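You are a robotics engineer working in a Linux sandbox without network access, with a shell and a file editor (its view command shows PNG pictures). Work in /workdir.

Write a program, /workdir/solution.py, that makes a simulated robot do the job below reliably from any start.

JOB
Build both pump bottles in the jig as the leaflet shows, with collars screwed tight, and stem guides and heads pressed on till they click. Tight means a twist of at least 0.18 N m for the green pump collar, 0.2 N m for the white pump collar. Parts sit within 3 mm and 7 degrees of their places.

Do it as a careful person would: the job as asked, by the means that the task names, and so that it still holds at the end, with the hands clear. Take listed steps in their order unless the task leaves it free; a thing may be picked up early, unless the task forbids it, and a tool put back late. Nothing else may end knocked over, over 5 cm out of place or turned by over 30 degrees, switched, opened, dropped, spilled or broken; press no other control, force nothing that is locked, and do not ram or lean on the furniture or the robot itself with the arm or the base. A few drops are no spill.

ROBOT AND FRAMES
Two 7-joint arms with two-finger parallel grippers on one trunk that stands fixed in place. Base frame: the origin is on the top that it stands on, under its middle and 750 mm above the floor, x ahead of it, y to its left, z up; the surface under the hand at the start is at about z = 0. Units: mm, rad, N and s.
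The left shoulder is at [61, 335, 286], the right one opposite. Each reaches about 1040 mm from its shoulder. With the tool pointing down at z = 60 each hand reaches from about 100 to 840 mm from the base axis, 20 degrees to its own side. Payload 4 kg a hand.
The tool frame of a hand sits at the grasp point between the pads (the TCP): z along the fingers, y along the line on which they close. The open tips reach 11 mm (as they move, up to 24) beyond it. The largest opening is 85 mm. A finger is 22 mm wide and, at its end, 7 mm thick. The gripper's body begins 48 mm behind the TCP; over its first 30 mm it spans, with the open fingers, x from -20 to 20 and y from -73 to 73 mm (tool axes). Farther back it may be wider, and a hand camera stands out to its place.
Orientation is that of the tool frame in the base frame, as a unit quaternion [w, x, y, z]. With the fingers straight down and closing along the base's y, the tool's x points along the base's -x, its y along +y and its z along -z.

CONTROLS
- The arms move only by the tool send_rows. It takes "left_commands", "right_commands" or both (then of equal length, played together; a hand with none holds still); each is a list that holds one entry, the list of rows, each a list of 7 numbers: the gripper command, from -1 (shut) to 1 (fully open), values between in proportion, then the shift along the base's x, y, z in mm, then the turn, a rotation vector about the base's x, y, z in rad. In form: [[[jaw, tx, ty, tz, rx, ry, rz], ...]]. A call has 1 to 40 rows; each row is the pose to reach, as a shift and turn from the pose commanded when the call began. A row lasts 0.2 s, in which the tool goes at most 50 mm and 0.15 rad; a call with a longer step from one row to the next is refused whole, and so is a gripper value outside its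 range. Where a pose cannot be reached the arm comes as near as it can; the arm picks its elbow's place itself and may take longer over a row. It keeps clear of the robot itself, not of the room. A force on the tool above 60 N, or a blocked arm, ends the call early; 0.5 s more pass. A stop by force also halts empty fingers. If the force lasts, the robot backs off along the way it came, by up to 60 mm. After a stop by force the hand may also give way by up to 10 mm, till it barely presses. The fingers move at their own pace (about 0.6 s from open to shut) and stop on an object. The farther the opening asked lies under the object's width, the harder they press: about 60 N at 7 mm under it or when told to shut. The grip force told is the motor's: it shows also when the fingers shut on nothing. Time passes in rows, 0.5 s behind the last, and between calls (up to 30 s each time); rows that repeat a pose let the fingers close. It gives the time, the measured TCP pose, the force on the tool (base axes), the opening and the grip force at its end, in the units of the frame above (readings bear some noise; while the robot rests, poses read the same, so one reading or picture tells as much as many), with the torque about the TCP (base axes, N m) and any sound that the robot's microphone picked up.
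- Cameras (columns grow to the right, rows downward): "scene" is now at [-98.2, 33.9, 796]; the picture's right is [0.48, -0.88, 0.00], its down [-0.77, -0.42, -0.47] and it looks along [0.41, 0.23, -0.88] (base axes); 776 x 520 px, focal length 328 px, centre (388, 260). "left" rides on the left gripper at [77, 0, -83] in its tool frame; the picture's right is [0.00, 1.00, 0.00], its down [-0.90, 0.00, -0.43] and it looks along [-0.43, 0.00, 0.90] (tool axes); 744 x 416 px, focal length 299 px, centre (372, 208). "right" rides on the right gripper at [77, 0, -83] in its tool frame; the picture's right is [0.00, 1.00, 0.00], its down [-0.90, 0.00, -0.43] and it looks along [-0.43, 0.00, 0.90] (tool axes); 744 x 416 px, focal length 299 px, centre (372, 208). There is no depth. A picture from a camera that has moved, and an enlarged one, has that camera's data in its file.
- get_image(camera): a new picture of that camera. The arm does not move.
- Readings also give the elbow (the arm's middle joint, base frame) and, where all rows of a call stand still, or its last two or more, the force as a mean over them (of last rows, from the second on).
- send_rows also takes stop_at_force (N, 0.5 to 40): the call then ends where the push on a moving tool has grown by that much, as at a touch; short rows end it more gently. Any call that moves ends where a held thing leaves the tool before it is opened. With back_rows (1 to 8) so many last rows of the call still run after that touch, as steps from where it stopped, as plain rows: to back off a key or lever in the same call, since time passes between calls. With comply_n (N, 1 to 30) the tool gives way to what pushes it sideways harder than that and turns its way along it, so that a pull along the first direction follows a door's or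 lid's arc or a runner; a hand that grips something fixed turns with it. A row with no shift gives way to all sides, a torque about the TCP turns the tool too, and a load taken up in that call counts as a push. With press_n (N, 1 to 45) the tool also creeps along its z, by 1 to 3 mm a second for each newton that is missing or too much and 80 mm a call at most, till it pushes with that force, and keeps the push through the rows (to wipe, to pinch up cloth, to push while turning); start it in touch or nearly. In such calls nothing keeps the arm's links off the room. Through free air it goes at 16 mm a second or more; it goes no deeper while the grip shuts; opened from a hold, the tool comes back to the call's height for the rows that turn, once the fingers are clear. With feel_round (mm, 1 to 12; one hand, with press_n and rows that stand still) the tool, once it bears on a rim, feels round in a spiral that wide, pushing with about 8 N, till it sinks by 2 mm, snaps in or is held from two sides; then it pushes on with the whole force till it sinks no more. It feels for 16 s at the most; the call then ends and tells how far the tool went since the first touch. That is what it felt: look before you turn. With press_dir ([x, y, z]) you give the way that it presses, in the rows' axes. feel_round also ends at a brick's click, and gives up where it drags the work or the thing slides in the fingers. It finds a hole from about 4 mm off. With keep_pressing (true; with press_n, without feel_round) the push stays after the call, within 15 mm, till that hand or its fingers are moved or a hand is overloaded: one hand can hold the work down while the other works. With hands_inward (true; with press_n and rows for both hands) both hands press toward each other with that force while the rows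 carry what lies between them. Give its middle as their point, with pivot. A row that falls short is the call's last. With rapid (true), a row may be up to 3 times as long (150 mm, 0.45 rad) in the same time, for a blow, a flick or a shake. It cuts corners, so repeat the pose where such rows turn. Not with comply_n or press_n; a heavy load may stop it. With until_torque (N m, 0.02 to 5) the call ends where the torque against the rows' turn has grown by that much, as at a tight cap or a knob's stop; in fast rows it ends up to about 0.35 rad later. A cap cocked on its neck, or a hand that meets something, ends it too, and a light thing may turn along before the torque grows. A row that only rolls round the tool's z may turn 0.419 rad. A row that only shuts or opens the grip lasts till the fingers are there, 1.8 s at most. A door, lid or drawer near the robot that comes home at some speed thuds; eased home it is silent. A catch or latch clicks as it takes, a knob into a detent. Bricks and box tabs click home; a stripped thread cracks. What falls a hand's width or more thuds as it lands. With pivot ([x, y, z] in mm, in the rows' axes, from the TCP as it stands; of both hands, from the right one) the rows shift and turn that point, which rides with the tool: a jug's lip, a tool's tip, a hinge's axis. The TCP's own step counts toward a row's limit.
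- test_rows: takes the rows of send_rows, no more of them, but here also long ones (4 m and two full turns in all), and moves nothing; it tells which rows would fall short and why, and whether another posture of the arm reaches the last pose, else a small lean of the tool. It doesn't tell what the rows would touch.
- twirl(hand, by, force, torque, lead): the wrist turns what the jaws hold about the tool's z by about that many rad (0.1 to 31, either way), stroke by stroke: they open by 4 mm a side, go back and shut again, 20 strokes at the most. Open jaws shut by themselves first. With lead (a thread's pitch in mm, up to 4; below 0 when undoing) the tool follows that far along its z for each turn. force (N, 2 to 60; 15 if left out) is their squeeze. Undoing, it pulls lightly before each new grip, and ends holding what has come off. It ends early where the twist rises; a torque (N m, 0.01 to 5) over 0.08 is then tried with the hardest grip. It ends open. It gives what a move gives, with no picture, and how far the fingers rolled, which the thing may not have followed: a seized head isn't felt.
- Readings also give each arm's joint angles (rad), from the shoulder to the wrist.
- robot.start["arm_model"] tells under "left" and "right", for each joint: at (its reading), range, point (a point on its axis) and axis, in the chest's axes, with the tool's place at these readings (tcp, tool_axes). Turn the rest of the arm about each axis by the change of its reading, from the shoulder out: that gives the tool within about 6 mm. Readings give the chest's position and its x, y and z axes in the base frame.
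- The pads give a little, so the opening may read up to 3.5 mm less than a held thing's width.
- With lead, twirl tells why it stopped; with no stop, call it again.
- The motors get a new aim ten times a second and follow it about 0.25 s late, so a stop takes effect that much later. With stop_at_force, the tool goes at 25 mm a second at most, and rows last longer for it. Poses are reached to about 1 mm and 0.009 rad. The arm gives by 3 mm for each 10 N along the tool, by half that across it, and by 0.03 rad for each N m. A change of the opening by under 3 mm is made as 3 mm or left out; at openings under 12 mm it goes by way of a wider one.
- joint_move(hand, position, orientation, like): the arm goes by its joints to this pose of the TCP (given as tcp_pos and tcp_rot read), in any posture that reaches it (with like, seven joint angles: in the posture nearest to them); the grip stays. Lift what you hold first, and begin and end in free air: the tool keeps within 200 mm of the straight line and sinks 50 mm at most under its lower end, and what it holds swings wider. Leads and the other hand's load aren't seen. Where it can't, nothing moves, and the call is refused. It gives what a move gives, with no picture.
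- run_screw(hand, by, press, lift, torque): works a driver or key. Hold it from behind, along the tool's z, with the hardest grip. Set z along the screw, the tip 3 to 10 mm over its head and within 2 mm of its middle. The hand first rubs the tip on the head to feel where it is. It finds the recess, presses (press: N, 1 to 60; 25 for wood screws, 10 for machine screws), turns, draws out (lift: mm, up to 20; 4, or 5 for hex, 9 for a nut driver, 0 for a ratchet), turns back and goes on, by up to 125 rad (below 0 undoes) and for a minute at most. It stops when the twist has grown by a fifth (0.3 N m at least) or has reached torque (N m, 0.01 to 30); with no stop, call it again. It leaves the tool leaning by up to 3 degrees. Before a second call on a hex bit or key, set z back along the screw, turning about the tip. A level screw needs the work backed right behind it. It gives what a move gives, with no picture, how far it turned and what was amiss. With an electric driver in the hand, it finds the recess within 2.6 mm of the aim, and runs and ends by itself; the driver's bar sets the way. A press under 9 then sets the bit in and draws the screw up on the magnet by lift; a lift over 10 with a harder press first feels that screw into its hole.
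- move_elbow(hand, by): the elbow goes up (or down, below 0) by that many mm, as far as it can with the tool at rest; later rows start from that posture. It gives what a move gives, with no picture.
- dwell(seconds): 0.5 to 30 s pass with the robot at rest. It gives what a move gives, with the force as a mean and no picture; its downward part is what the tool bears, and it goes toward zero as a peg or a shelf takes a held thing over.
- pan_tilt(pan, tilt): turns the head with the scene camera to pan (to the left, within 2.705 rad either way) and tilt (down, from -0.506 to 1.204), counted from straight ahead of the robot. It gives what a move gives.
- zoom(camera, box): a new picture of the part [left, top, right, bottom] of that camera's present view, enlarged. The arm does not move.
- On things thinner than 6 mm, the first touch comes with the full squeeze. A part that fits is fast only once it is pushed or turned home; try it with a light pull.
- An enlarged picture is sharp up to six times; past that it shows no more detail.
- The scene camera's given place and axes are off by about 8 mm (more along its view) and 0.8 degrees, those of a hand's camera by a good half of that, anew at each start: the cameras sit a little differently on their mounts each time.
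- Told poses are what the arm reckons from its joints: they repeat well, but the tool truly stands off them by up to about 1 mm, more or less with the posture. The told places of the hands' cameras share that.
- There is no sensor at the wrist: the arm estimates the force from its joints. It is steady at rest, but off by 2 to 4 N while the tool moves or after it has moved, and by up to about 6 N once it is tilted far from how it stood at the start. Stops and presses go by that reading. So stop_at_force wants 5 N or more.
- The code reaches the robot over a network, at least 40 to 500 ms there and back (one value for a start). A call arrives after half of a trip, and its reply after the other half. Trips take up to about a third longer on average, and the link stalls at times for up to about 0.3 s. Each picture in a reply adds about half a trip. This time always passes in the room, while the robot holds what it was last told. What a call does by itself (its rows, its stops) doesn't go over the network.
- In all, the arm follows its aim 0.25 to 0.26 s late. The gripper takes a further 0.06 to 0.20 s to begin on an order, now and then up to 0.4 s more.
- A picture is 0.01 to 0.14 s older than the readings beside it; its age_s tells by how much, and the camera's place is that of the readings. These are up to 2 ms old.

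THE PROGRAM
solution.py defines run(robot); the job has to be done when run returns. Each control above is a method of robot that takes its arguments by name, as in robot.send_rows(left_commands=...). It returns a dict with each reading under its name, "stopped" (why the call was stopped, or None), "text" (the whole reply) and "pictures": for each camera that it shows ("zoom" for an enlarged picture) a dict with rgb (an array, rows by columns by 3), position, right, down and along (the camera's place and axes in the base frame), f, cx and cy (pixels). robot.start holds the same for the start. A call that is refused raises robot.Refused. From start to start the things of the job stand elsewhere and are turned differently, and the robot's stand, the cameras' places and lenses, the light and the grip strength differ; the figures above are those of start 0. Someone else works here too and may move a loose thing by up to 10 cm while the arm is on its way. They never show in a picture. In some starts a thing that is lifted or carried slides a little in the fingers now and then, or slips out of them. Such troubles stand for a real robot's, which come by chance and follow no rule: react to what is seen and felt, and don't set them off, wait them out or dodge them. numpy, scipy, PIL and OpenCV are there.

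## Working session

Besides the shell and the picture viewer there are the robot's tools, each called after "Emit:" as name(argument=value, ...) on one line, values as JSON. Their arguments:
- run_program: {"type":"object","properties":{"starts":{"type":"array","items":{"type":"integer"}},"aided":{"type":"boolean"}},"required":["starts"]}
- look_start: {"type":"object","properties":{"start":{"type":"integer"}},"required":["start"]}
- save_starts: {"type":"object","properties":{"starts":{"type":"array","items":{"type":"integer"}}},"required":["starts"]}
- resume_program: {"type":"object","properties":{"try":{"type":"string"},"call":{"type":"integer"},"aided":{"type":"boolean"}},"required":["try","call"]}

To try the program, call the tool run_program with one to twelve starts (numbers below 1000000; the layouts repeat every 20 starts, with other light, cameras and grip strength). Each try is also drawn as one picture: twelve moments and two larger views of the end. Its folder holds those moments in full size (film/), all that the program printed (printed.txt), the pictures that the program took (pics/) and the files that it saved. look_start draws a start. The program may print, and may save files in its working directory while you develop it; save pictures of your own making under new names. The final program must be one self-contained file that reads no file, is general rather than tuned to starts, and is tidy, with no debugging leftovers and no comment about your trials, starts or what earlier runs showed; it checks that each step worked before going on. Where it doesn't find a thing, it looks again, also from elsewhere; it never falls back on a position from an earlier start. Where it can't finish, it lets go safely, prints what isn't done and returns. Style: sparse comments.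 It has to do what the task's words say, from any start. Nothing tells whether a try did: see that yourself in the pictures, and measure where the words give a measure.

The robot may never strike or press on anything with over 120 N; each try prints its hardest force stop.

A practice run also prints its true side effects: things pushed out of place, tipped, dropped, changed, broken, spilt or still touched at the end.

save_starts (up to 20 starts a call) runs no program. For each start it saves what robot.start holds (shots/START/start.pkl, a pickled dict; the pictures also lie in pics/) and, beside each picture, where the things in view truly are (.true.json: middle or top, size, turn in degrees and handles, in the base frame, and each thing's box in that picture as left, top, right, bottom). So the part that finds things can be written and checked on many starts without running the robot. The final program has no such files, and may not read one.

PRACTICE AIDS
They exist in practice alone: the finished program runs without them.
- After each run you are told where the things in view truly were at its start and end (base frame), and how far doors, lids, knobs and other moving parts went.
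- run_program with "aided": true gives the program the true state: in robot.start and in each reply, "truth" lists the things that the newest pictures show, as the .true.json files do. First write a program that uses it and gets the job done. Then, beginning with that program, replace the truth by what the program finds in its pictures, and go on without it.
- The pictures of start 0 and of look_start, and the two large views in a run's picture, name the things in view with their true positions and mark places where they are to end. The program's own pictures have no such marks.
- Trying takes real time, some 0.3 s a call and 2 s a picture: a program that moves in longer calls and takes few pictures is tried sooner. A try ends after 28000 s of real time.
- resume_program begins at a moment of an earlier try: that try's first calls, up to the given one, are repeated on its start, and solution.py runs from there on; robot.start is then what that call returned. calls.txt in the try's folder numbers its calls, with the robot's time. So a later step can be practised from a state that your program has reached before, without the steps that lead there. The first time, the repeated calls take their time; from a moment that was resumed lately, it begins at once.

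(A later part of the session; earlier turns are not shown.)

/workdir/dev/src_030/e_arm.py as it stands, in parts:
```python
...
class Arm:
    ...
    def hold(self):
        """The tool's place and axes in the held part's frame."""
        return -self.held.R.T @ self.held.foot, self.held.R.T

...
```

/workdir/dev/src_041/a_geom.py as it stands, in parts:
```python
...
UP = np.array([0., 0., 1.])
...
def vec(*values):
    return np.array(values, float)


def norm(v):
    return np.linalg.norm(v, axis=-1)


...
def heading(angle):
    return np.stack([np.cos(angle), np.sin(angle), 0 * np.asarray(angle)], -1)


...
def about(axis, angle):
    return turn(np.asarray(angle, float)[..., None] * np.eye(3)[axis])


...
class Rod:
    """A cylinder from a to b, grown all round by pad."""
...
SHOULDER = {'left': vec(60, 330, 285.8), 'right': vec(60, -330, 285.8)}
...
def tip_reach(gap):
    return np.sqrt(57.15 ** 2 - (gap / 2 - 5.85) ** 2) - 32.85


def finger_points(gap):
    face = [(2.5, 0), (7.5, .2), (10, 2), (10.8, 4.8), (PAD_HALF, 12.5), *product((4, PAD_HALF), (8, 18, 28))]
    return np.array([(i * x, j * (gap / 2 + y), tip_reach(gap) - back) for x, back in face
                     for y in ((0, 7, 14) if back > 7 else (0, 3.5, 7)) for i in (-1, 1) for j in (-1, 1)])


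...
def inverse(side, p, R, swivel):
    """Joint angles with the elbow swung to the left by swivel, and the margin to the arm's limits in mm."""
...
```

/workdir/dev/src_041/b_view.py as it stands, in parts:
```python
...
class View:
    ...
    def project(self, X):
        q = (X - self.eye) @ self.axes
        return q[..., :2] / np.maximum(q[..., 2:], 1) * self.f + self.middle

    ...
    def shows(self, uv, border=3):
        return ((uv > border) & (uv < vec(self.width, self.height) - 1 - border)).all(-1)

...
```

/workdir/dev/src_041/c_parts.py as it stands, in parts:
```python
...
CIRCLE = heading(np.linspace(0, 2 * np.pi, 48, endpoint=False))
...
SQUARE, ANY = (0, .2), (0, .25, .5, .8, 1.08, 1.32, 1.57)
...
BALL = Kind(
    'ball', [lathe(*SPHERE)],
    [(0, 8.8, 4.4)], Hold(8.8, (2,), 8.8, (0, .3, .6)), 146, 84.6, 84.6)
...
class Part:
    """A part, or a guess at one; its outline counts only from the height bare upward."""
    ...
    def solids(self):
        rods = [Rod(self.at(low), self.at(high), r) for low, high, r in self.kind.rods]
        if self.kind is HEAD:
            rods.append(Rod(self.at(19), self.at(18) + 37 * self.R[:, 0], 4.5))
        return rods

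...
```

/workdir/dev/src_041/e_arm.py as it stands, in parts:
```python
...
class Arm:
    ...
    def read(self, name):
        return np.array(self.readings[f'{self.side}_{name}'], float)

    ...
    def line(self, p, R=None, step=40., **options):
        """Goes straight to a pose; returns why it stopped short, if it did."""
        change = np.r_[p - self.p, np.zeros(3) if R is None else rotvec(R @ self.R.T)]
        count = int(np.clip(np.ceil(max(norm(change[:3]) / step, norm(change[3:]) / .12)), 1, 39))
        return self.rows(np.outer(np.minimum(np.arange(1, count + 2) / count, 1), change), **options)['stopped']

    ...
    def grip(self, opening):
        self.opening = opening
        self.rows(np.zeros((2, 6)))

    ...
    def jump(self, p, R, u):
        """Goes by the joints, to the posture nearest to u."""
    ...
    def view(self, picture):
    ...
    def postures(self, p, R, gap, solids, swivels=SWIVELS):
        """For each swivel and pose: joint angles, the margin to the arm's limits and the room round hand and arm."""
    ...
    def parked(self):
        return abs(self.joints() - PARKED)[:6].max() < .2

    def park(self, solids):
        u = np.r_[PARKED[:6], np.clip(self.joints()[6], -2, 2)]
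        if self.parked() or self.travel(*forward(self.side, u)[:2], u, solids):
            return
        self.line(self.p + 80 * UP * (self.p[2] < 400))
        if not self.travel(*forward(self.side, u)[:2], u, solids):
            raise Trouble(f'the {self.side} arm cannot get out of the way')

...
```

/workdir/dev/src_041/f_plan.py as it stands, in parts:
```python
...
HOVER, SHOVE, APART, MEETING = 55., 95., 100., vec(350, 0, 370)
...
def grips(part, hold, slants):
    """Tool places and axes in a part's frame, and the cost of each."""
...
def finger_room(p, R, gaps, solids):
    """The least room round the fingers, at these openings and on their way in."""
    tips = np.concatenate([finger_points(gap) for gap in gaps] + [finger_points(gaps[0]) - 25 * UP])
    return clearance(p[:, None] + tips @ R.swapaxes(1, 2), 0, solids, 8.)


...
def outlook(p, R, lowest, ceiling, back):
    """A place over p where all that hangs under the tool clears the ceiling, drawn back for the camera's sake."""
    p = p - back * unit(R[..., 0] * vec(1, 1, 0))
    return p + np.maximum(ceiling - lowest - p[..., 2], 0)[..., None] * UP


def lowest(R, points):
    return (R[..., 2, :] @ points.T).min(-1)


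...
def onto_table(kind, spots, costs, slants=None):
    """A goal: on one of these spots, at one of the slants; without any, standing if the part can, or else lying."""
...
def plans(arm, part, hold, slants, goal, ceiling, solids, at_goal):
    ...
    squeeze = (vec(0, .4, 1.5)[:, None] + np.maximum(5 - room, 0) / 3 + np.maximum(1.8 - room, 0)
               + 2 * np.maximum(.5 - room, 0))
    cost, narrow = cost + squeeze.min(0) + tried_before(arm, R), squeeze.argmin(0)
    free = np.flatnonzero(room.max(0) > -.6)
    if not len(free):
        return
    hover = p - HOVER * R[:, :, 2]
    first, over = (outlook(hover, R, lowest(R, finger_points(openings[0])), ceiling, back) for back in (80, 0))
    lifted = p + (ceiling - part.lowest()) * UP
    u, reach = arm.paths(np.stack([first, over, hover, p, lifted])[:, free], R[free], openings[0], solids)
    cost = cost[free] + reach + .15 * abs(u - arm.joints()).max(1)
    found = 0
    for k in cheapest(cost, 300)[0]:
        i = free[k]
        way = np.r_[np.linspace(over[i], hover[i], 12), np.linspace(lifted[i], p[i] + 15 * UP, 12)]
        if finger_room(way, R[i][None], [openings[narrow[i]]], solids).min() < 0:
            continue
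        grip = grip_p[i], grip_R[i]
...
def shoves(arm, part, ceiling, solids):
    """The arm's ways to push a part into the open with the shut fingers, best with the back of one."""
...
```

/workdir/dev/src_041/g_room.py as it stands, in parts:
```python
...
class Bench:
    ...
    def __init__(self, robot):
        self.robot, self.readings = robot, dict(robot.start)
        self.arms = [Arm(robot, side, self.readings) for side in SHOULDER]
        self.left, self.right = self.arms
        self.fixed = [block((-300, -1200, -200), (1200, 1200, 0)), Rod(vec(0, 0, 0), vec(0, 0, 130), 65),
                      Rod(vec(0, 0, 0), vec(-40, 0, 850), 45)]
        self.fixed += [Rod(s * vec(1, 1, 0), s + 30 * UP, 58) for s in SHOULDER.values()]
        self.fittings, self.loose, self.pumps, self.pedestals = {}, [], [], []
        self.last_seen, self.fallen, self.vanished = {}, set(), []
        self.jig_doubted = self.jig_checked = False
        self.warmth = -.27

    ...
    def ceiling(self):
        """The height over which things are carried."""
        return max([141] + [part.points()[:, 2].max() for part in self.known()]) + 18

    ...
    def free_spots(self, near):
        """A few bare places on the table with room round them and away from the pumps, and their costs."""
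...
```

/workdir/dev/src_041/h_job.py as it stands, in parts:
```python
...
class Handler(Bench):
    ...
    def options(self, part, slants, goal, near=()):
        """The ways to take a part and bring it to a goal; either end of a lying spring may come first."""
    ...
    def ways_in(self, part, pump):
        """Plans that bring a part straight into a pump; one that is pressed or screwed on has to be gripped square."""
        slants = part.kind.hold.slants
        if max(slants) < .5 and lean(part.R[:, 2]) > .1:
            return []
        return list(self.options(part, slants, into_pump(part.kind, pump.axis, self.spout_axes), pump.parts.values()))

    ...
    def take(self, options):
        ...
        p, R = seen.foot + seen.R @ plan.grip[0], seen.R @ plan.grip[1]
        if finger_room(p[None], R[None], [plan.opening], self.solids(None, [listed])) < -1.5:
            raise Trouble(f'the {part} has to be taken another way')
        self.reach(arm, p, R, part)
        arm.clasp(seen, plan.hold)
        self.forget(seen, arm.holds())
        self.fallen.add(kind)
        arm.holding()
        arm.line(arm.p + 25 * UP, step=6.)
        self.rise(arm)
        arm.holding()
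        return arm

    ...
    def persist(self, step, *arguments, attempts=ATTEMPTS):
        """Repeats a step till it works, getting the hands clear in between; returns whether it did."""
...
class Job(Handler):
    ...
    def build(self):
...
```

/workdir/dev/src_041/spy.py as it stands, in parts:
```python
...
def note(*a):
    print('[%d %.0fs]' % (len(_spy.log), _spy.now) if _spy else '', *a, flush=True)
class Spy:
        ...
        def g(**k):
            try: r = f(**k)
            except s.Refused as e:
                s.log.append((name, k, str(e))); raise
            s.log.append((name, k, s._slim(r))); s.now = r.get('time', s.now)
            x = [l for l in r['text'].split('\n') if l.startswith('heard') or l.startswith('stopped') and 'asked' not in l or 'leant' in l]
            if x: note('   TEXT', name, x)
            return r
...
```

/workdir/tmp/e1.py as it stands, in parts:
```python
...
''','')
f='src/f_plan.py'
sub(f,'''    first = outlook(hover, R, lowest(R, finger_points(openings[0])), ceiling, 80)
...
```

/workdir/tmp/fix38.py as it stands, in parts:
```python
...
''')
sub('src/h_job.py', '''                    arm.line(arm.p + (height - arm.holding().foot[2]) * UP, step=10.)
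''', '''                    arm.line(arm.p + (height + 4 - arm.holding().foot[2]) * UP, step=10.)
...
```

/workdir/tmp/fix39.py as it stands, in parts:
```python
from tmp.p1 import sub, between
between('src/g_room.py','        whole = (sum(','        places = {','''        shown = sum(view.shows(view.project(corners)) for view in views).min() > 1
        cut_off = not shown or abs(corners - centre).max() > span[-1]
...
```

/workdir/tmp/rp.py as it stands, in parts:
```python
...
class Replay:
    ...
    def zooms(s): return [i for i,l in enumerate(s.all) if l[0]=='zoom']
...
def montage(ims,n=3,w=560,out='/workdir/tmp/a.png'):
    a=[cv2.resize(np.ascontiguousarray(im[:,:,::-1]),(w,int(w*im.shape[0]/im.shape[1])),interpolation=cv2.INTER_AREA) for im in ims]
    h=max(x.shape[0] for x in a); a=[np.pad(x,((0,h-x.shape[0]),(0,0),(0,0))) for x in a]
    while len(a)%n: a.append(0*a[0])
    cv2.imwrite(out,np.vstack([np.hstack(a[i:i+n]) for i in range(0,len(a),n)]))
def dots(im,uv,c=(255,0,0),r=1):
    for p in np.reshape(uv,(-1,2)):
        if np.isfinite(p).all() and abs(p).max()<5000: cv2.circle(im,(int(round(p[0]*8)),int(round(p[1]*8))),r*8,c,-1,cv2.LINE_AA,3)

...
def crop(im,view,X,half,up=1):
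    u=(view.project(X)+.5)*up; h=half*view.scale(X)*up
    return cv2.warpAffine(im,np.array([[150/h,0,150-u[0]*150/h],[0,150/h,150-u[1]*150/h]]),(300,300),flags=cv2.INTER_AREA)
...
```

```bash
cd /workdir; cat > tmp/st.py <<'E'
"""python3 -m tmp.st RUN N : replays N calls and pickles the job's state"""
from tmp.rp import *
import tmp.rp as m, io
m.note=lambda *a:None
def named(g): 
    d={k:v for k,v in g.items() if isinstance(v,(g['Kind'],))}
    for k,v in list(d.items()):
        d[k+'.hold']=v.hold
        for i,h in enumerate(v.heels): d[f'{k}.{i}']=h
    for k in ('Job','Arm','Part','Pump','Box','Rod','View'): d[k]=g[k]
    return {k:v for k,v in d.items() if v is not None}
def dump(job,g):
    N={id(v):k for k,v in named(g).items()}
    class P(pickle.Pickler):
        def persistent_id(s,o): return 'robot' if o is job.robot else N.get(id(o))
    f=io.BytesIO(); P(f).dump(job); return f.getvalue()
def load(b,g,robot):
    N=dict(named(g),robot=robot)
    class U(pickle.Unpickler):
        def persistent_load(s,k): return N[k]
    return U(io.BytesIO(b)).load()
if __name__=='__main__':
    R=Replay(sys.argv[1]); R.all=R.all[:int(sys.argv[2])]
    job=Job(R)
    try: job.build()
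    except End as e: print('END',str(e)[:80])
    for a in job.arms: a.first_view=None
    job.found=[]; job.readings.pop('pictures',None)
    open(f'tmp/state_{sys.argv[1]}.pkl','wb').write(dump(job,vars(m))); print([(str(p),p.foot) for p in job.loose])
E
(SRC=/workdir/dev/src_041 python3 -m tmp.st 041_start577 255 > tmp/st577.txt 2>&1 &) ; sleep 1; sed -n 250,258p runs/041_start577/calls.txt | cut -c1-160
```

```text
250 658.3 s joint_move
251 658.6 s zoom
252 663.9 s joint_move
253 664.2 s zoom
254 673.4 s dwell
255 674.8 s dwell
256 679.0 s joint_move
257 679.3 s zoom
258 689.1 s joint_move
```

```bash
cd /workdir; cat > tmp/q532.py <<'E'
from tmp.rp import *
r=Replay('038_start532')
ims=[]
Z=[i for i in r.zooms() if 171<i<=180 or 260<i<=269 or 204<i<214]
for i in Z:
    v=r.view(i)
    u=v.project(vec(55,84,4))
    if v.shows(u,-40):
        im=v.rgb.copy(); dots(im,v.project(65*CIRCLE),(255,0,0)); dots(im,v.project(vec(55,84,4)+12*CIRCLE[::4]),(0,255,0)); ims.append(im)
print(len(ims)); montage(ims[:6],2,744)
E
python3 -m tmp.q532
```

```text
10
```

View /workdir/tmp/a.png

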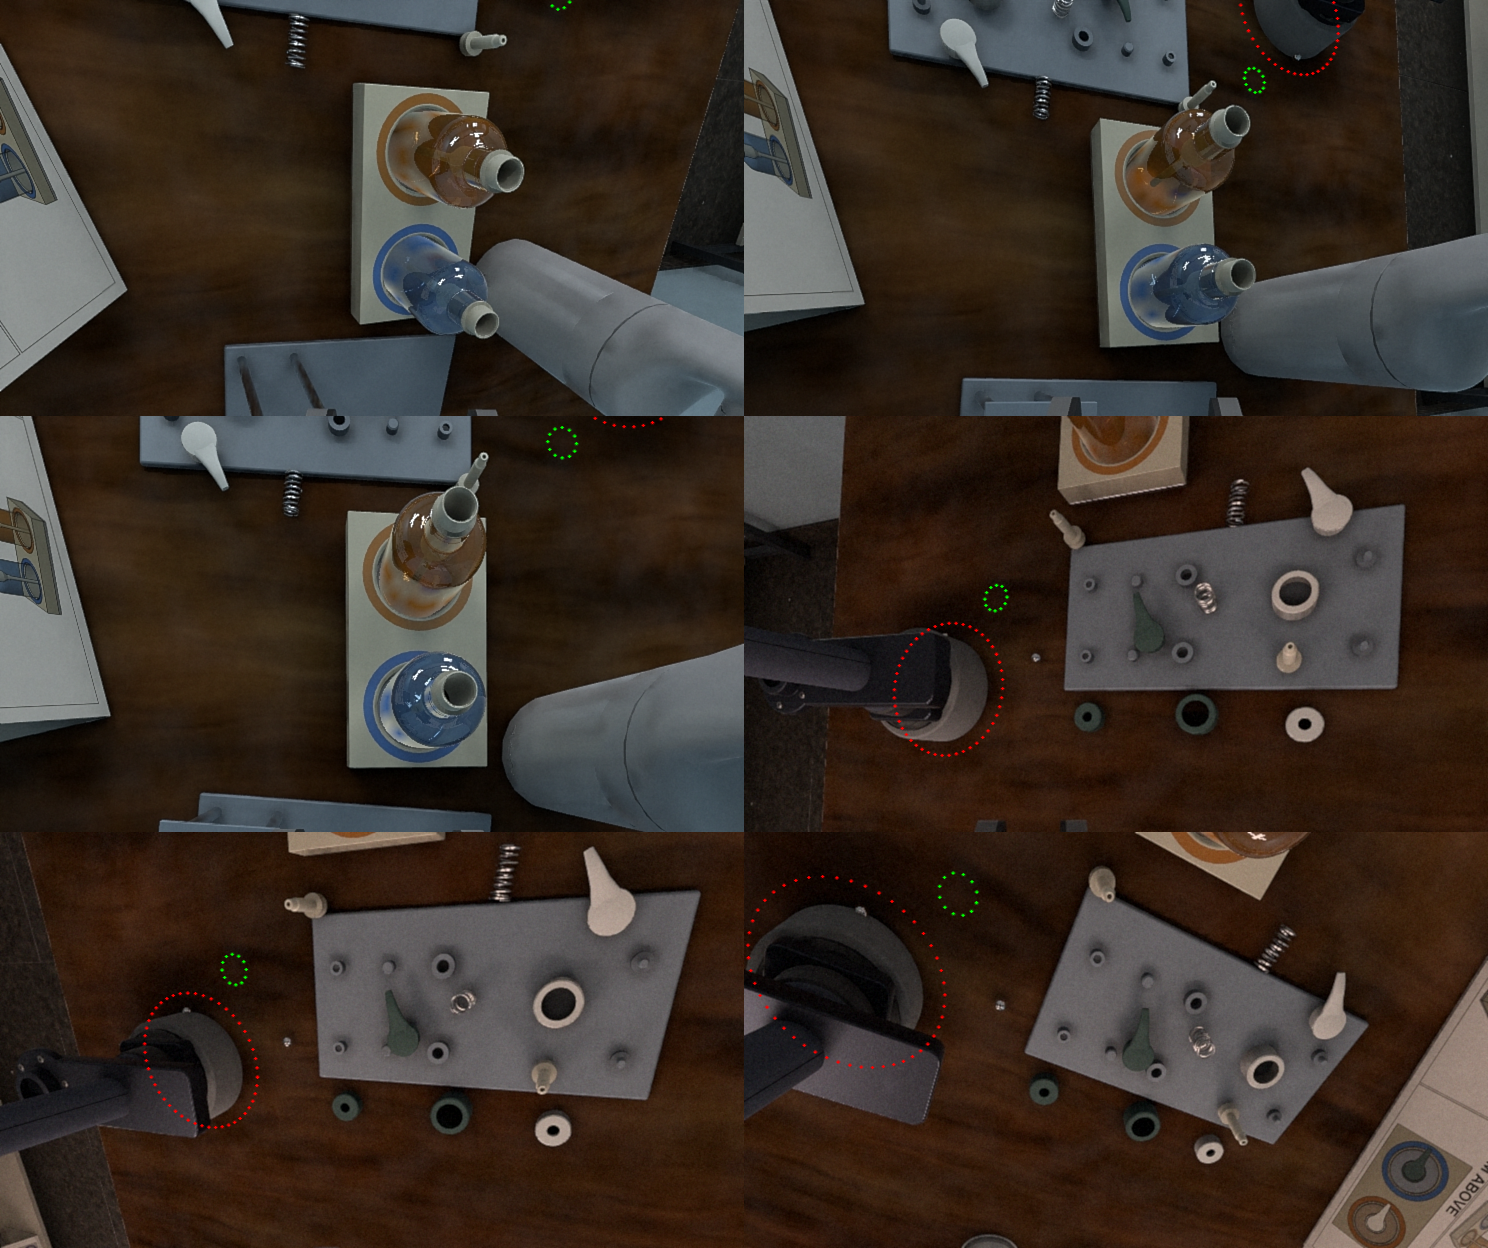

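```bash
cd /workdir; cat tmp/st577.txt; cat > tmp/q532.py <<'E'
from tmp.rp import *
ims=[]
for run_,c,rad,hs,sel in (('038_start532',vec(0,0,0),50,(0,40),lambda i:204<i<214 or 314<i<323),('041_start577',vec(60,330,0),47,(0,100),lambda i:245<i<255 or 318<i<327)):
    r=Replay(run_); n=0
    for i in filter(sel,r.zooms()):
        v=r.view(i)
        if v.shows(v.project(c),10) and n<6:
            im=cv2.resize(cv2.convertScaleAbs(v.rgb,alpha=1.6),None,fx=3,fy=3,interpolation=cv2.INTER_CUBIC)
            for h,col in zip(hs,((255,0,0),(0,255,0))): dots(im,(v.project(c+rad*CIRCLE+h*UP)+.5)*3-.5,col,2)
            ims.append(crop(im,v,c+20*UP,90,3)); n+=1
print(len(ims)); montage(ims,4,380)
E
python3 -m tmp.q532
```

```text
12
```

View /workdir/tmp/a.png

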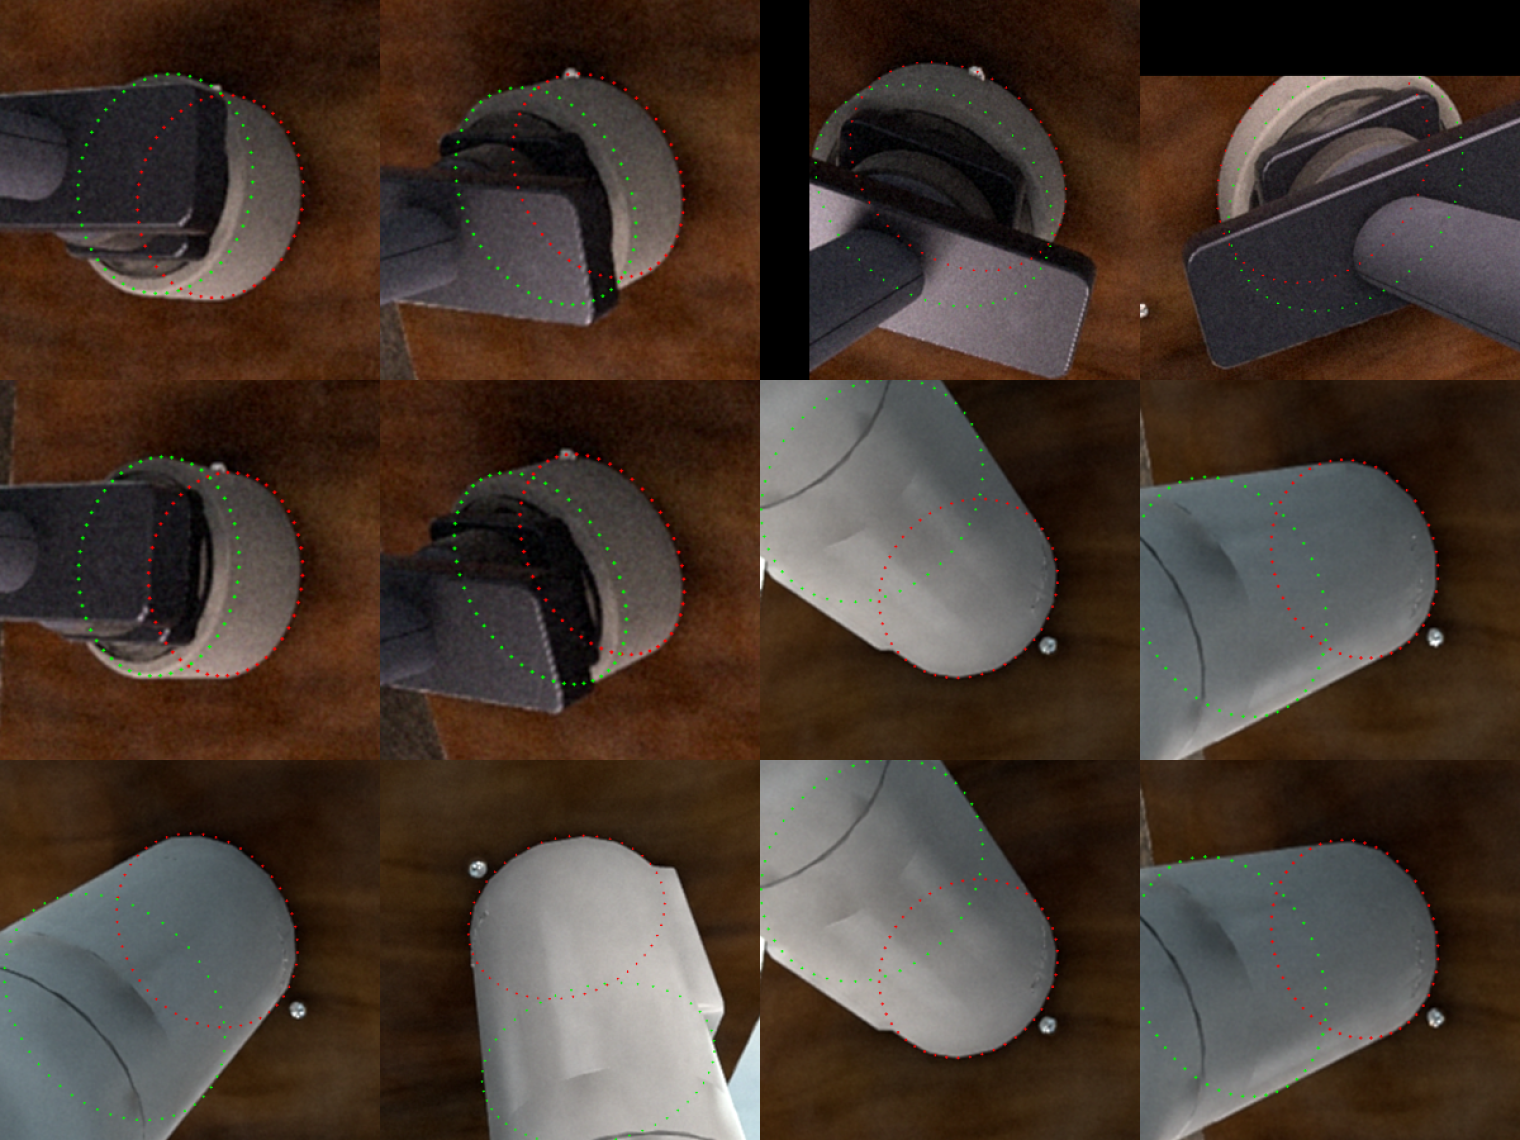

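```bash
cd /workdir; cat tmp/st577.txt
```

```text
(no output)
```

```bash
cd /workdir; while pgrep -f "tmp.st 041" >/dev/null; do sleep 3; done; cat tmp/st577.txt; cat > tmp/q577.py <<'E'
from tmp.rp import *
import tmp.rp as m
from tmp.st import load
R=Replay('041_start577')
job=load(open('tmp/state_041_start577.pkl','rb').read(),vars(m),R)
job.loose=[p for p in job.loose if p.kind is not BALL]
job.fixed=job.fixed[:3]
for s in SHOULDER.values():
    foot=s*vec(1,1,0)
    job.fixed+=[Rod(foot,foot+60*UP,48),Rod(foot-vec(25,0,0),foot+vec(-25,0,60),45),Rod(foot+60*UP,s+30*UP,58)]
for a in job.arms: a.failed=[]
print([(a.side,a.parked()) for a in job.arms])
for d in (57,52.5,62):
  for az in (-37,0,-80,40):
    p=Part(BALL,'steel',vec(60,330,0)+d*heading(np.radians(az))); job.loose.append(p); t=time.time()
    o=job.ways_in(p,job.pumps[1]); 
    sh=[x for a in job.arms for x in shoves(a,p,job.ceiling(),job.solids(None,[p]))]
    b=min(o,key=lambda x:x.cost,default=None); s=min(sh,key=lambda x:x[0],default=None)
    print(d,az,len(o),b and (round(b.cost,1),b.arm.side,b.opening,b.start[1][:,2],b.start[0]),len(sh),s and (round(s[0],1),s[1].side,s[3][1][:,2],s[5]),round(time.time()-t),flush=True)
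    job.loose.remove(p)
E
python3 -m tmp.q577
```

```text
the right hand did not get through (stopped in row 3 (right hand): the held thing left the tool; the commanded pose is now the measured one)
the ball cannot be gripped
END 255 dwell {'seconds': 0.5}
[('green guide', array([372.88,  56.7 ,   6.  ])), ('green collar', array([336.75, -25.29,   0.02])), ('white head', array([451.85,  84.37,  12.01])), ('green head', array([451.74,  24.54,  12.02])), ('white guide', array([390.89, 116.58,   6.01])), ('piston', array([337.81,  53.62,   6.01])), ('piston', array([300.79,  36.66,   6.  ])), ('spring', array([289.69, -25.21,  -0.49])), ('spring', array([244.93,  52.68,   5.5 ])), ('white collar', array([438.89, 210.46,   0.06]))]
[('left', np.False_), ('right', np.True_)]
57 -37 0 None 9 (np.float64(16.0), 'left', array([-0.42,  0.73, -0.54]), array([-47.5 , -82.27,   0.  ])) 67
57 0 0 None 4 (np.float64(18.1), 'left', array([-0.56, -0.32, -0.76]), array([ 0., 95.,  0.])) 72
57 -80 0 None 11 (np.float64(13.8), 'left', array([-0.42,  0.73, -0.54]), array([-91.76, -24.59,   0.  ])) 62
57 40 0 None 4 (np.float64(14.6), 'left', array([-0.81, -0.22, -0.54]), array([-47.5 ,  82.27,   0.  ])) 62
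52.5 -37 0 None 0 None 52
52.5 0 0 None 0 None 55
52.5 -80 0 None 0 None 59
Still running in the background as job /tmp/bash_jobs.1000/16ba1a6fc78f (pid 20688).
```

```bash
cd /workdir; kill -- -$(cat /tmp/bash_jobs.1000/16ba1a6fc78f/pid) 2>/dev/null; cat mk.sh src/spy.py; ls -la tmp/state_041_start577.pkl; cat dev/drop5.py
```

```text
# sh mk.sh -> final solution.py ; sh mk.sh dev [extra.py] -> with logging
cd /workdir
python3 - "$@" <<'PY'
import sys,glob
dev=len(sys.argv)>1
files=sorted(glob.glob('src/?_*.py'))+sys.argv[2:]+(['src/spy.py'] if dev else [])
s='\n\n\n'.join(open(f).read().strip('\n') for f in files)+'\n'
if not dev:
    s=''.join(l for l in s.splitlines(True) if not l.rstrip().endswith('#dbg')).replace('Refused as refusal','Refused')
open('solution.py','w').write(s); compile(s,'solution.py','exec'); print(len(s.splitlines()),'lines')
PY

import sys, pickle, time, traceback
np.set_printoptions(precision=2, suppress=True, linewidth=220)
_spy = None
def note(*a):
    print('[%d %.0fs]' % (len(_spy.log), _spy.now) if _spy else '', *a, flush=True)
class Spy:
    def __init__(s, robot):
        s._r = robot; s.start = robot.start; s.Refused = robot.Refused; s.now = 0
        s.log = [('start', {}, s._slim(robot.start))]; s.truth = {}
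    def _slim(s, r):
        r = dict(r)
        r['pictures'] = {k: {a: b for a, b in p.items() if a != 'rgb'} for k, p in (r.get('pictures') or {}).items()}
        return r
    def __getattr__(s, name):
        f = getattr(s._r, name)
        def g(**k):
            try: r = f(**k)
            except s.Refused as e:
                s.log.append((name, k, str(e))); raise
            s.log.append((name, k, s._slim(r))); s.now = r.get('time', s.now)
            x = [l for l in r['text'].split('\n') if l.startswith('heard') or l.startswith('stopped') and 'asked' not in l or 'leant' in l]
            if x: note('   TEXT', name, x)
            return r
        return g
_run = run
def run(robot):
    global _spy
    so = sys.stdout; sys.stdout = open('out.txt', 'w'); _spy = Spy(robot); t0 = time.process_time()
    try: _run(_spy)
    except Exception: traceback.print_exc(file=sys.stdout)
    finally:
        note('cpu %.0f' % (time.process_time() - t0))
        pickle.dump(_spy.log, open('log.pkl', 'wb')); sys.stdout.close(); sys.stdout = so
        print(''.join(l[:200] for l in open('out.txt').readlines()[-2:]))
-rw-r--r-- 1 agent agent 18379 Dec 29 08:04 tmp/state_041_start577.pkl
class Job(Job):
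    plan = None

    def put_in(self, arm, pump):
        if self.plan is None:
            self.rng = np.random.default_rng(int(abs(self.left.correction).sum() * 1000))
            self.plan = {(BALL, 0), (BALL, 1)}
        kind, rng = arm.held.kind, self.rng
        key = kind, self.pumps.index(pump)
        if key in self.plan:
            self.plan.discard(key)
            toward = (vec(*pump.axis, 0) - arm.p) * vec(1, 1, 0)
            if rng.random() < .5:
                arm.line(arm.p + rng.uniform(.1, .8) * toward)
            else:
                arm.line(arm.p - rng.uniform(0, 60) * UP + np.r_[rng.normal(size=2), 0])
            note('DROP', arm.held, arm.holding().foot)
            arm.grip(kind.width + 10)
            arm.holding()
        super().put_in(arm, pump)

    def persist(self, step, *arguments, attempts=ATTEMPTS):
        if not arguments or arguments[0] is not BALL:
            return super().persist(step, *arguments, attempts=attempts)
        try:
            done = super().persist(step, *arguments, attempts=attempts)
        except Hopeless as e:
            print(e); done = False
        note('BALLDONE' if done else 'BALLLOST')
        if not done:
            self.loose = [p for p in self.loose if p.kind is not BALL or p.foot[2] > 10]
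            arguments[1].parts[BALL] = arguments[1].fitted(BALL, self.spout_axes); self.fallen.discard(BALL)
        return True

    def ways_in(self, part, pump):
        if part.kind is HEAD and lean(part.R[:, 2]) < .1:
            steep = list(self.options(part, (.4,), into_pump(part.kind, pump.axis, self.spout_axes), pump.parts.values()))
            if any(plan.cost < 8 for plan in steep):
                return steep
        return super().ways_in(part, pump)
```

```bash
cd /workdir; python3 - <<'E'
from tmp.p1 import *
sub('src/g_room.py',"""        self.fixed += [Rod(s * vec(1, 1, 0), s + 30 * UP, 58) for s in SHOULDER.values()]
""","""        for shoulder in SHOULDER.values():
            foot, plug = shoulder * vec(1, 1, 0), shoulder * vec(1, 1, 0) - vec(25, 0, 0)
            self.fixed += [Rod(foot, foot + 60 * UP, 48), Rod(plug, plug + 60 * UP, 45),
                           Rod(foot + 60 * UP, shoulder + 30 * UP, 58)]
""")
import base64,zlib
b=base64.b64encode(zlib.compress(open('tmp/state_041_start577.pkl','rb').read())).decode()
open('dev/res577.py','w').write('''import io, base64, zlib, pickle
STATE = %r
def run(robot):
    g = globals()
    N = {k: v for k, v in g.items() if isinstance(v, Kind)}
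    for k, v in list(N.items()):
        N[k + '.hold'] = v.hold
        for i, h in enumerate(v.heels): N[f'{k}.{i}'] = h
    for k in ('Job', 'Arm', 'Part', 'Pump', 'Box', 'Rod', 'View'): N[k] = g[k]
    N['robot'] = robot
    class U(pickle.Unpickler):
        def persistent_load(s, k): return N[k]
    job = U(io.BytesIO(zlib.decompress(base64.b64decode(STATE)))).load()
    job.readings.update(robot.dwell(seconds=.5))
    job.fixed = job.fixed[:3]
    for shoulder in SHOULDER.values():
        foot, plug = shoulder * vec(1, 1, 0), shoulder * vec(1, 1, 0) - vec(25, 0, 0)
        job.fixed += [Rod(foot, foot + 60 * UP, 48), Rod(plug, plug + 60 * UP, 45), Rod(foot + 60 * UP, shoulder + 30 * UP, 58)]
    job.upset = True
    try: note('DONE', job.persist(job.install, BALL, job.pumps[1], attempts=5))
    except Hopeless as e: print(e)
    job.persist(job.withdraw, attempts=3)
''' % b)
E
sh mk.sh dev dev/res577.py
```

```text
2510 lines
```

Emit:
resume_program(try="041_start577", call=254, aided=true)

```text
start 577: the program ran to its end; ended at 984 s after 74 calls; force stops 0; side effects: none; picture: runs/042_start577/film.png
truly, at the start (base frame, mm): empty blue bottle middle [280.0, 423.0, 67.0], turned -5.0 degrees; pump chamber middle [430.0, 483.0, 78.0], turned -5.0 degrees; valve ball middle [252.0, 85.0, 17.0], turned 0.0 degrees; pump spring middle [290.0, -25.0, 15.0], turned -103.0 degrees; pump piston middle [338.0, 54.0, 33.0], turned -86.0 degrees; empty brown bottle middle [335.0, 492.0, 67.0], turned -5.0 degrees; pump chamber middle [424.0, 413.0, 78.0], turned -5.0 degrees; valve ball middle [252.0, 25.0, 17.0], turned 0.0 degrees; pump spring middle [245.0, 53.0, 21.0], turned 25.0 degrees; pump piston middle [301.0, 37.0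, 33.0], turned -54.0 degrees; green pump collar middle [337.0, -25.0, 9.0], turned 174.0 degrees; green stem guide middle [373.0, 57.0, 12.0], turned 169.0 degrees; green spout head middle [452.0, 37.0, 23.0], turned -90.0 degrees; white pump collar middle [334.0, 126.0, 14.0], turned -2.0 degrees; white stem guide middle [391.0, 117.0, 12.0], turned -69.0 degrees; white spout head middle [452.0, 97.0, 23.0], turned -90.0 degrees
truly, at the end (base frame, mm): empty blue bottle middle [277.0, 297.0, 69.0], turned -35.0 degrees; pump chamber middle [279.0, 202.0, 80.0], turned -21.0 degrees; valve ball middle [106.0, 297.0, 5.0], turned -51.0 degrees; pump spring middle [290.0, -25.0, 15.0], turned -103.0 degrees; pump piston middle [338.0, 54.0, 33.0], turned -86.0 degrees; empty brown bottle middle [279.0, 202.0, 69.0], turned -50.0 degrees; pump chamber middle [278.0, 296.0, 80.0], turned -19.0 degrees; pump spring middle [245.0, 53.0, 21.0], turned 25.0 degrees; pump piston middle [301.0, 37.0, 33.0], turned -54.0 degrees; green pump collar middle [337.0, -25.0, 9.0], turned 174.0 degrees; green stem guide middle [373.0, 57.0, 12.0], turned 169.0 degrees; green spout head middle [452.0, 37.0, 23.0], turned -90.0 degrees; white pump collar middle [439.0, 210.0, 9.0], turned 0.0 degrees; white stem guide middle [391.0, 117.0, 12.0], turned -69.0 degrees; white spout head middle [452.0, 97.0, 23.0], turned -90.0 degrees
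[71 975s] DONE False
[75 984s] cpu 332
```

```bash
cd /workdir; grep -v -E "board|whole|warmth|\] ball " runs/042_start577/out.txt | cut -c1-330
```

```text
[12 700s] strays [(array([105.95, 296.51,  -0.  ]), np.float32(1.0)), (array([114.15, 146.37,   0.  ]), np.float32(0.26)), (array([ 41.78, 145.77,  -0.  ]), np.float32(0.16)), (array([315.15, 177.27,  32.  ]), np.float32(0.16)), (array([226.7 , 448.23,  -0.  ]), np.float32(0.15))]
[12 700s] found ball [105.95 296.51  -0.  ] [0. 0. 1.] 1.0
[12 700s] shove ball 16.557807150169285 left [-47.5  -82.27   0.  ] [ 0.87  0.5   0.   -0.42  0.73 -0.54]
[15 739s] refused it found no way there; nothing moved
[16 739s] refused it found no way there; nothing moved
[18 745s] refused it found no way there; nothing moved
[19 745s] refused it found no way there; nothing moved
[21 749s] refused it found no way there; nothing moved
the left arm finds no free way
[21 749s] TROUBLE 
[25 755s] shove ball 16.638435857183048 right [33.59 33.59  0.  ] [ 0.97  0.26  0.   -0.22  0.81 -0.54]
[29 798s] refused it found no way there; nothing moved
[30 798s] refused it found no way there; nothing moved
[32 804s] refused it found no way there; nothing moved
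[33 804s] refused it found no way there; nothing moved
[35 810s] refused it found no way there; nothing moved
the right arm finds no free way
[35 810s] TROUBLE 
[38 814s] shove ball 18.393258926103453 left [-47.5  -82.27   0.  ] [-0.87 -0.5  -0.   -0.32  0.56 -0.76]
[41 851s] refused it found no way there; nothing moved
[43 858s] refused it found no way there; nothing moved
[44 858s] refused it found no way there; nothing moved
[46 863s] refused it found no way there; nothing moved
[47 863s] refused it found no way there; nothing moved
[49 867s] refused it found no way there; nothing moved
the left arm finds no free way
[49 867s] TROUBLE 
[52 872s] shove ball 18.43387282150654 right [-47.5  -82.27   0.  ] [-0.87 -0.5  -0.   -0.32  0.56 -0.76]
[56 913s] refused it found no way there; nothing moved
[58 918s] refused it found no way there; nothing moved
[60 923s] refused it found no way there; nothing moved
the right arm finds no free way
[60 923s] TROUBLE 
[63 927s] shove ball 18.638435857183048 right [33.59 33.59  0.  ] [ 0.97  0.26  0.   -0.22  0.81 -0.54]
[66 964s] refused it found no way there; nothing moved
[68 970s] refused it found no way there; nothing moved
[69 970s] refused it found no way there; nothing moved
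[71 975s] refused it found no way there; nothing moved
the right arm finds no free way
[71 975s] TROUBLE 
[71 975s] DONE False
[75 984s] cpu 332
```

```bash
cd /workdir; cat > dev/near.py <<'E'
def run(robot):
    job = Job(robot); arm = job.right
    job.left.park([])
    for slant, az, spin in ((.6, -60, 0), (.6, -60, np.pi), (.9, -60, 0), (.9,-60,np.pi/2)):
        h = heading(np.radians(az))
        z = -np.cos(slant) * UP - np.sin(slant) * h
        y = np.cross(UP, h); R = np.stack([np.cross(y, z), y, z], 1) @ about(2, spin)
        def tcp(d): return vec(60, 330, 0) + d * h + 14 * UP - tip_reach(20) * z
        u, margin = inverse('right', tcp(130)[None] + 200 * UP, R[None], 0.)
        arm.grip(20)
        try: arm.jump(tcp(130) + 200 * UP, R, u[0])
        except Exception as e: note('no', e, margin); continue
        ds = np.arange(130, 44, -4)
        rows = [[20 / 42.5 - 1, *map(float, tcp(d) - arm.p), 0., 0., 0.] for d in ds]
        note(slant, az, spin, list(enumerate(ds.tolist(), 1))[10:], robot.test_rows(right_commands=[rows])['text'])
E
sh mk.sh dev dev/near.py
```

```text
2503 lines
```

Emit:
run_program(starts=[437], aided=true)

```text
start 437: the program ran to its end; ended at 38 s after 13 calls; force stops 0; side effects: none; picture: runs/043_start437/film.png
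truly, at the start (base frame, mm): empty blue bottle middle [280.0, 423.0, 67.0], turned -5.0 degrees; pump chamber middle [430.0, 483.0, 78.0], turned -5.0 degrees; valve ball middle [252.0, 85.0, 17.0], turned 0.0 degrees; pump spring middle [290.0, -25.0, 15.0], turned -103.0 degrees; pump piston middle [338.0, 54.0, 33.0], turned -86.0 degrees; empty brown bottle middle [335.0, 492.0, 67.0], turned -5.0 degrees; pump chamber middle [424.0, 413.0, 78.0], turned -5.0 degrees; valve ball middle [252.0, 25.0, 17.0], turned 0.0 degrees; pump spring middle [245.0, 53.0, 21.0], turned 25.0 degrees; pump piston middle [301.0, 37.0, 33.0], turned -54.0 degrees; green pump collar middle [337.0, -25.0, 9.0], turned 174.0 degrees; green stem guide middle [373.0, 57.0, 12.0], turned 169.0 degrees; green spout head middle [452.0, 37.0, 23.0], turned -90.0 degrees; white pump collar middle [334.0, 126.0, 14.0], turned -2.0 degrees; white stem guide middle [391.0, 117.0, 12.0], turned -69.0 degrees; white spout head middle [452.0, 97.0, 23.0], turned -90.0 degrees
truly, at the end (base frame, mm): empty blue bottle middle [280.0, 423.0, 67.0], turned -5.0 degrees; pump chamber middle [430.0, 483.0, 78.0], turned -5.0 degrees; pump spring middle [290.0, -25.0, 15.0], turned -103.0 degrees; pump piston middle [338.0, 54.0, 33.0], turned -86.0 degrees; empty brown bottle middle [335.0, 492.0, 67.0], turned -5.0 degrees; pump chamber middle [424.0, 413.0, 78.0], turned -5.0 degrees; pump spring middle [245.0, 53.0, 21.0], turned 25.0 degrees; pump piston middle [301.0, 37.0, 33.0], turned -54.0 degrees; green pump collar middle [337.0, -25.0, 9.0], turned 174.0 degrees; green stem guide middle [373.0, 57.0, 12.0], turned 169.0 degrees; green spout head middle [452.0, 37.0, 23.0], turned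 -90.0 degrees; white pump collar middle [334.0, 126.0, 14.0], turned -2.0 degrees; white stem guide middle [391.0, 117.0, 12.0], turned -69.0 degrees; white spout head middle [452.0, 97.0, 23.0], turned -90.0 degrees; pump jig middle [278.0, 250.0, 16.0], turned -90.0 degrees; pump parts board middle [352.0, 60.0, 10.0], turned -90.0 degrees
[14 38s] 0.9 -60 1.5707963267948966 [(11, 90), (12, 86), (13, 82), (14, 78), (15, 74), (16, 70), (17, 66), (18, 62), (19, 58), (20, 54), (21, 50), (22, 46)] right hand would fall short: row 19, 20, 21[14 38s] cpu 0
```

```bash
cd /workdir; cut -c1-700 runs/043_start437/out.txt
```

```text
[5 8s] 0.6 -60 0 [(11, 90), (12, 86), (13, 82), (14, 78), (15, 74), (16, 70), (17, 66), (18, 62), (19, 58), (20, 54), (21, 50), (22, 46)] right hand would fall short: row 18, 19, 20, 21, 22 (row 18: the arm would meet the robot's body; short by 4.0 mm and 0.0 rad; no clear posture reaches the last pose from here)
[8 19s] 0.6 -60 3.141592653589793 [(11, 90), (12, 86), (13, 82), (14, 78), (15, 74), (16, 70), (17, 66), (18, 62), (19, 58), (20, 54), (21, 50), (22, 46)] right hand would fall short: row 21, 22 (row 21: the arm would meet the robot's body; short by 5.0 mm and 0.0 rad; no clear posture reaches the last pose from here)
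[11 32s] 0.9 -60 0 [(11, 90), (12, 86), (13, 82), (14, 78), (15, 74), (16, 70), (17, 66), (18, 62), (19, 58), (20, 54), (21, 50), (22, 46)] every row is in reach
[14 38s] 0.9 -60 1.5707963267948966 [(11, 90), (12, 86), (13, 82), (14, 78), (15, 74), (16, 70), (17, 66), (18, 62), (19, 58), (20, 54), (21, 50), (22, 46)] right hand would fall short: row 19, 20, 21, 22 (row 19: the arm would meet the robot's body; short by 6.0 mm and 0.0 rad; no clear posture reaches the last pose from here)
[14 38s] cpu 0
```

```bash
cd /workdir; python3 - <<'E'
from tmp.p1 import *
sub('src/f_plan.py',"    lifted = p + (ceiling - part.lowest()) * UP\n","    lifted = over if part.kind is BALL else p + (ceiling - part.lowest()) * UP\n")
sub('src/h_job.py',"        arm.line(arm.p + 25 * UP, step=6.)\n","        arm.line(arm.p + (-HOVER * arm.R[:, 2] if kind is BALL else 25 * UP), step=6.)\n")
sub('tmp/q577.py',"""    sh=[x for a in job.arms for x in shoves(a,p,job.ceiling(),job.solids(None,[p]))]
    b=min(o,key=lambda x:x.cost,default=None); s=min(sh,key=lambda x:x[0],default=None)
    print(d,az,len(o),b and (round(b.cost,1),b.arm.side,b.opening,b.start[1][:,2],b.start[0]),len(sh),s and (round(s[0],1),s[1].side,s[3][1][:,2],s[5]),round(time.time()-t),flush=True)
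""","""    o2=list(job.options(p,ANY,onto_table(BALL,*job.free_spots(p.foot))))
    for oo in (o,o2):
        b=min(oo,key=lambda x:x.cost,default=None)
        print(d,az,len(oo),b and (round(b.cost,1),b.arm.side,b.opening,b.start[1][:,2],b.start[1][:,0],b.start[0],round(norm(b.start[0][:2]-vec(60,330)))),round(time.time()-t),flush=True)
""")
E
timeout 500 python3 -m tmp.q577
```

```text
[('left', np.False_), ('right', np.True_)]
57 -37 0 None 6
57 -37 0 None 6
57 0 0 None 6
57 0 0 None 6
57 -80 0 None 5
57 -80 0 None 5
57 40 0 None 6
57 40 0 None 6
52.5 -37 0 None 6
52.5 -37 0 None 6
52.5 0 0 None 6
52.5 0 0 None 6
52.5 -80 0 None 8
52.5 -80 0 None 8
52.5 40 0 None 5
52.5 40 0 None 5
62 -37 0 None 7
62 -37 0 None 7
62 0 0 None 5
62 0 0 None 5
62 -80 0 None 6
62 -80 1 (np.float64(13.1), 'left', np.float64(21.8), array([-0.23,  0.85, -0.47]), array([-0.12,  0.46,  0.88]), array([107.57, 131.57, 180.22]), 204) 6
62 40 0 None 7
62 40 0 None 7
```

```bash
cd /workdir; cat > tmp/q577b.py <<'E'
exec(open('tmp/q577.py').read().split("for d in (57")[0])
part=Part(BALL,'steel',vec(106,296.5,0)); solids=job.solids(); ceiling=job.ceiling(); hold=BALL.hold
arm=job.right
grip_p, grip_R, cost = grips(part, hold, ANY)
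p, R = part.foot + grip_p @ part.R.T, part.R @ grip_R
openings = hold.width + vec(13, 7, 4.2)
room = np.array([finger_room(p, R, [gap, hold.width], solids) for gap in openings])
free = np.flatnonzero(room.max(0) > -.6); print(len(p),len(free),ceiling)
hover = p - HOVER * R[:, :, 2]
first, over = (outlook(hover, R, lowest(R, finger_points(openings[0])), ceiling, back) for back in (80, 0))
for i in free:
    if R[i][1,2]<.3: continue
    out=[]
    for q in (first,over,hover,p):
        u,mg,rm=arm.postures(q[i][None],R[i][None],openings[0],solids); k=rm[:,0].argmax(); out.append((round(mg[k,0]),round(rm[k,0])))
    print(R[i][:,2],R[i][:,0],p[i],room[:,i],out)
E
python3 -m tmp.q577b | head -70
```

```text
[('left', np.False_), ('right', np.True_)]
936 20 161.0
[-0.5   0.87 -0.  ] [ 0. -0. -1.] [115.64 279.81  14.02] [-0.51 -0.27 -0.04] [(45, -7), (39, 25), (-2, -1), (-6, -1)]
[-0.71  0.71 -0.  ] [ 0. -0. -1.] [119.63 282.87  14.02] [3. 3. 3.] [(10, -1), (78, -10), (39, -93), (41, -93)]
[-0.68  0.68 -0.25] [ 0.18 -0.18 -0.97] [117.98 284.52  18.57] [-0.02 -0.02 -0.03] [(34, -5), (64, 4), (74, -49), (32, -63)]
[-0.87  0.5  -0.  ] [ 0. -0. -1.] [122.69 286.86  14.02] [3. 3. 3.] [(35, -21), (-4, -1), (3, -93), (50, -93)]
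[-0.84  0.48 -0.25] [ 0.21 -0.12 -0.97] [120.67 288.03  18.57] [0.37 0.37 0.33] [(23, -4), (46, -27), (21, -57), (26, -72)]
[-0.5   0.87 -0.  ] [-0.  0.  1.] [115.64 279.81  14.02] [-0.51 -0.27 -0.04] [(-20, -1), (-22, -1), (-12, -1), (-19, -1)]
[-0.68  0.68 -0.25] [-0.18  0.18  0.97] [117.98 284.52  18.57] [-0.02 -0.02 -0.03] [(18, 23), (25, 23), (6, -30), (3, -25)]
[-0.71  0.71 -0.  ] [-0.  0.  1.] [119.63 282.87  14.02] [3. 3. 3.] [(8, 10), (10, 10), (-6, -1), (-4, -1)]
[-0.84  0.48 -0.25] [-0.21  0.12  0.97] [120.67 288.03  18.57] [0.37 0.37 0.33] [(61, 21), (46, -6), (21, -57), (28, -72)]
[-0.87  0.5  -0.  ] [-0.  0.  1.] [122.69 286.86  14.02] [3. 3. 3.] [(44, 7), (-4, -1), (27, -58), (24, -64)]
```

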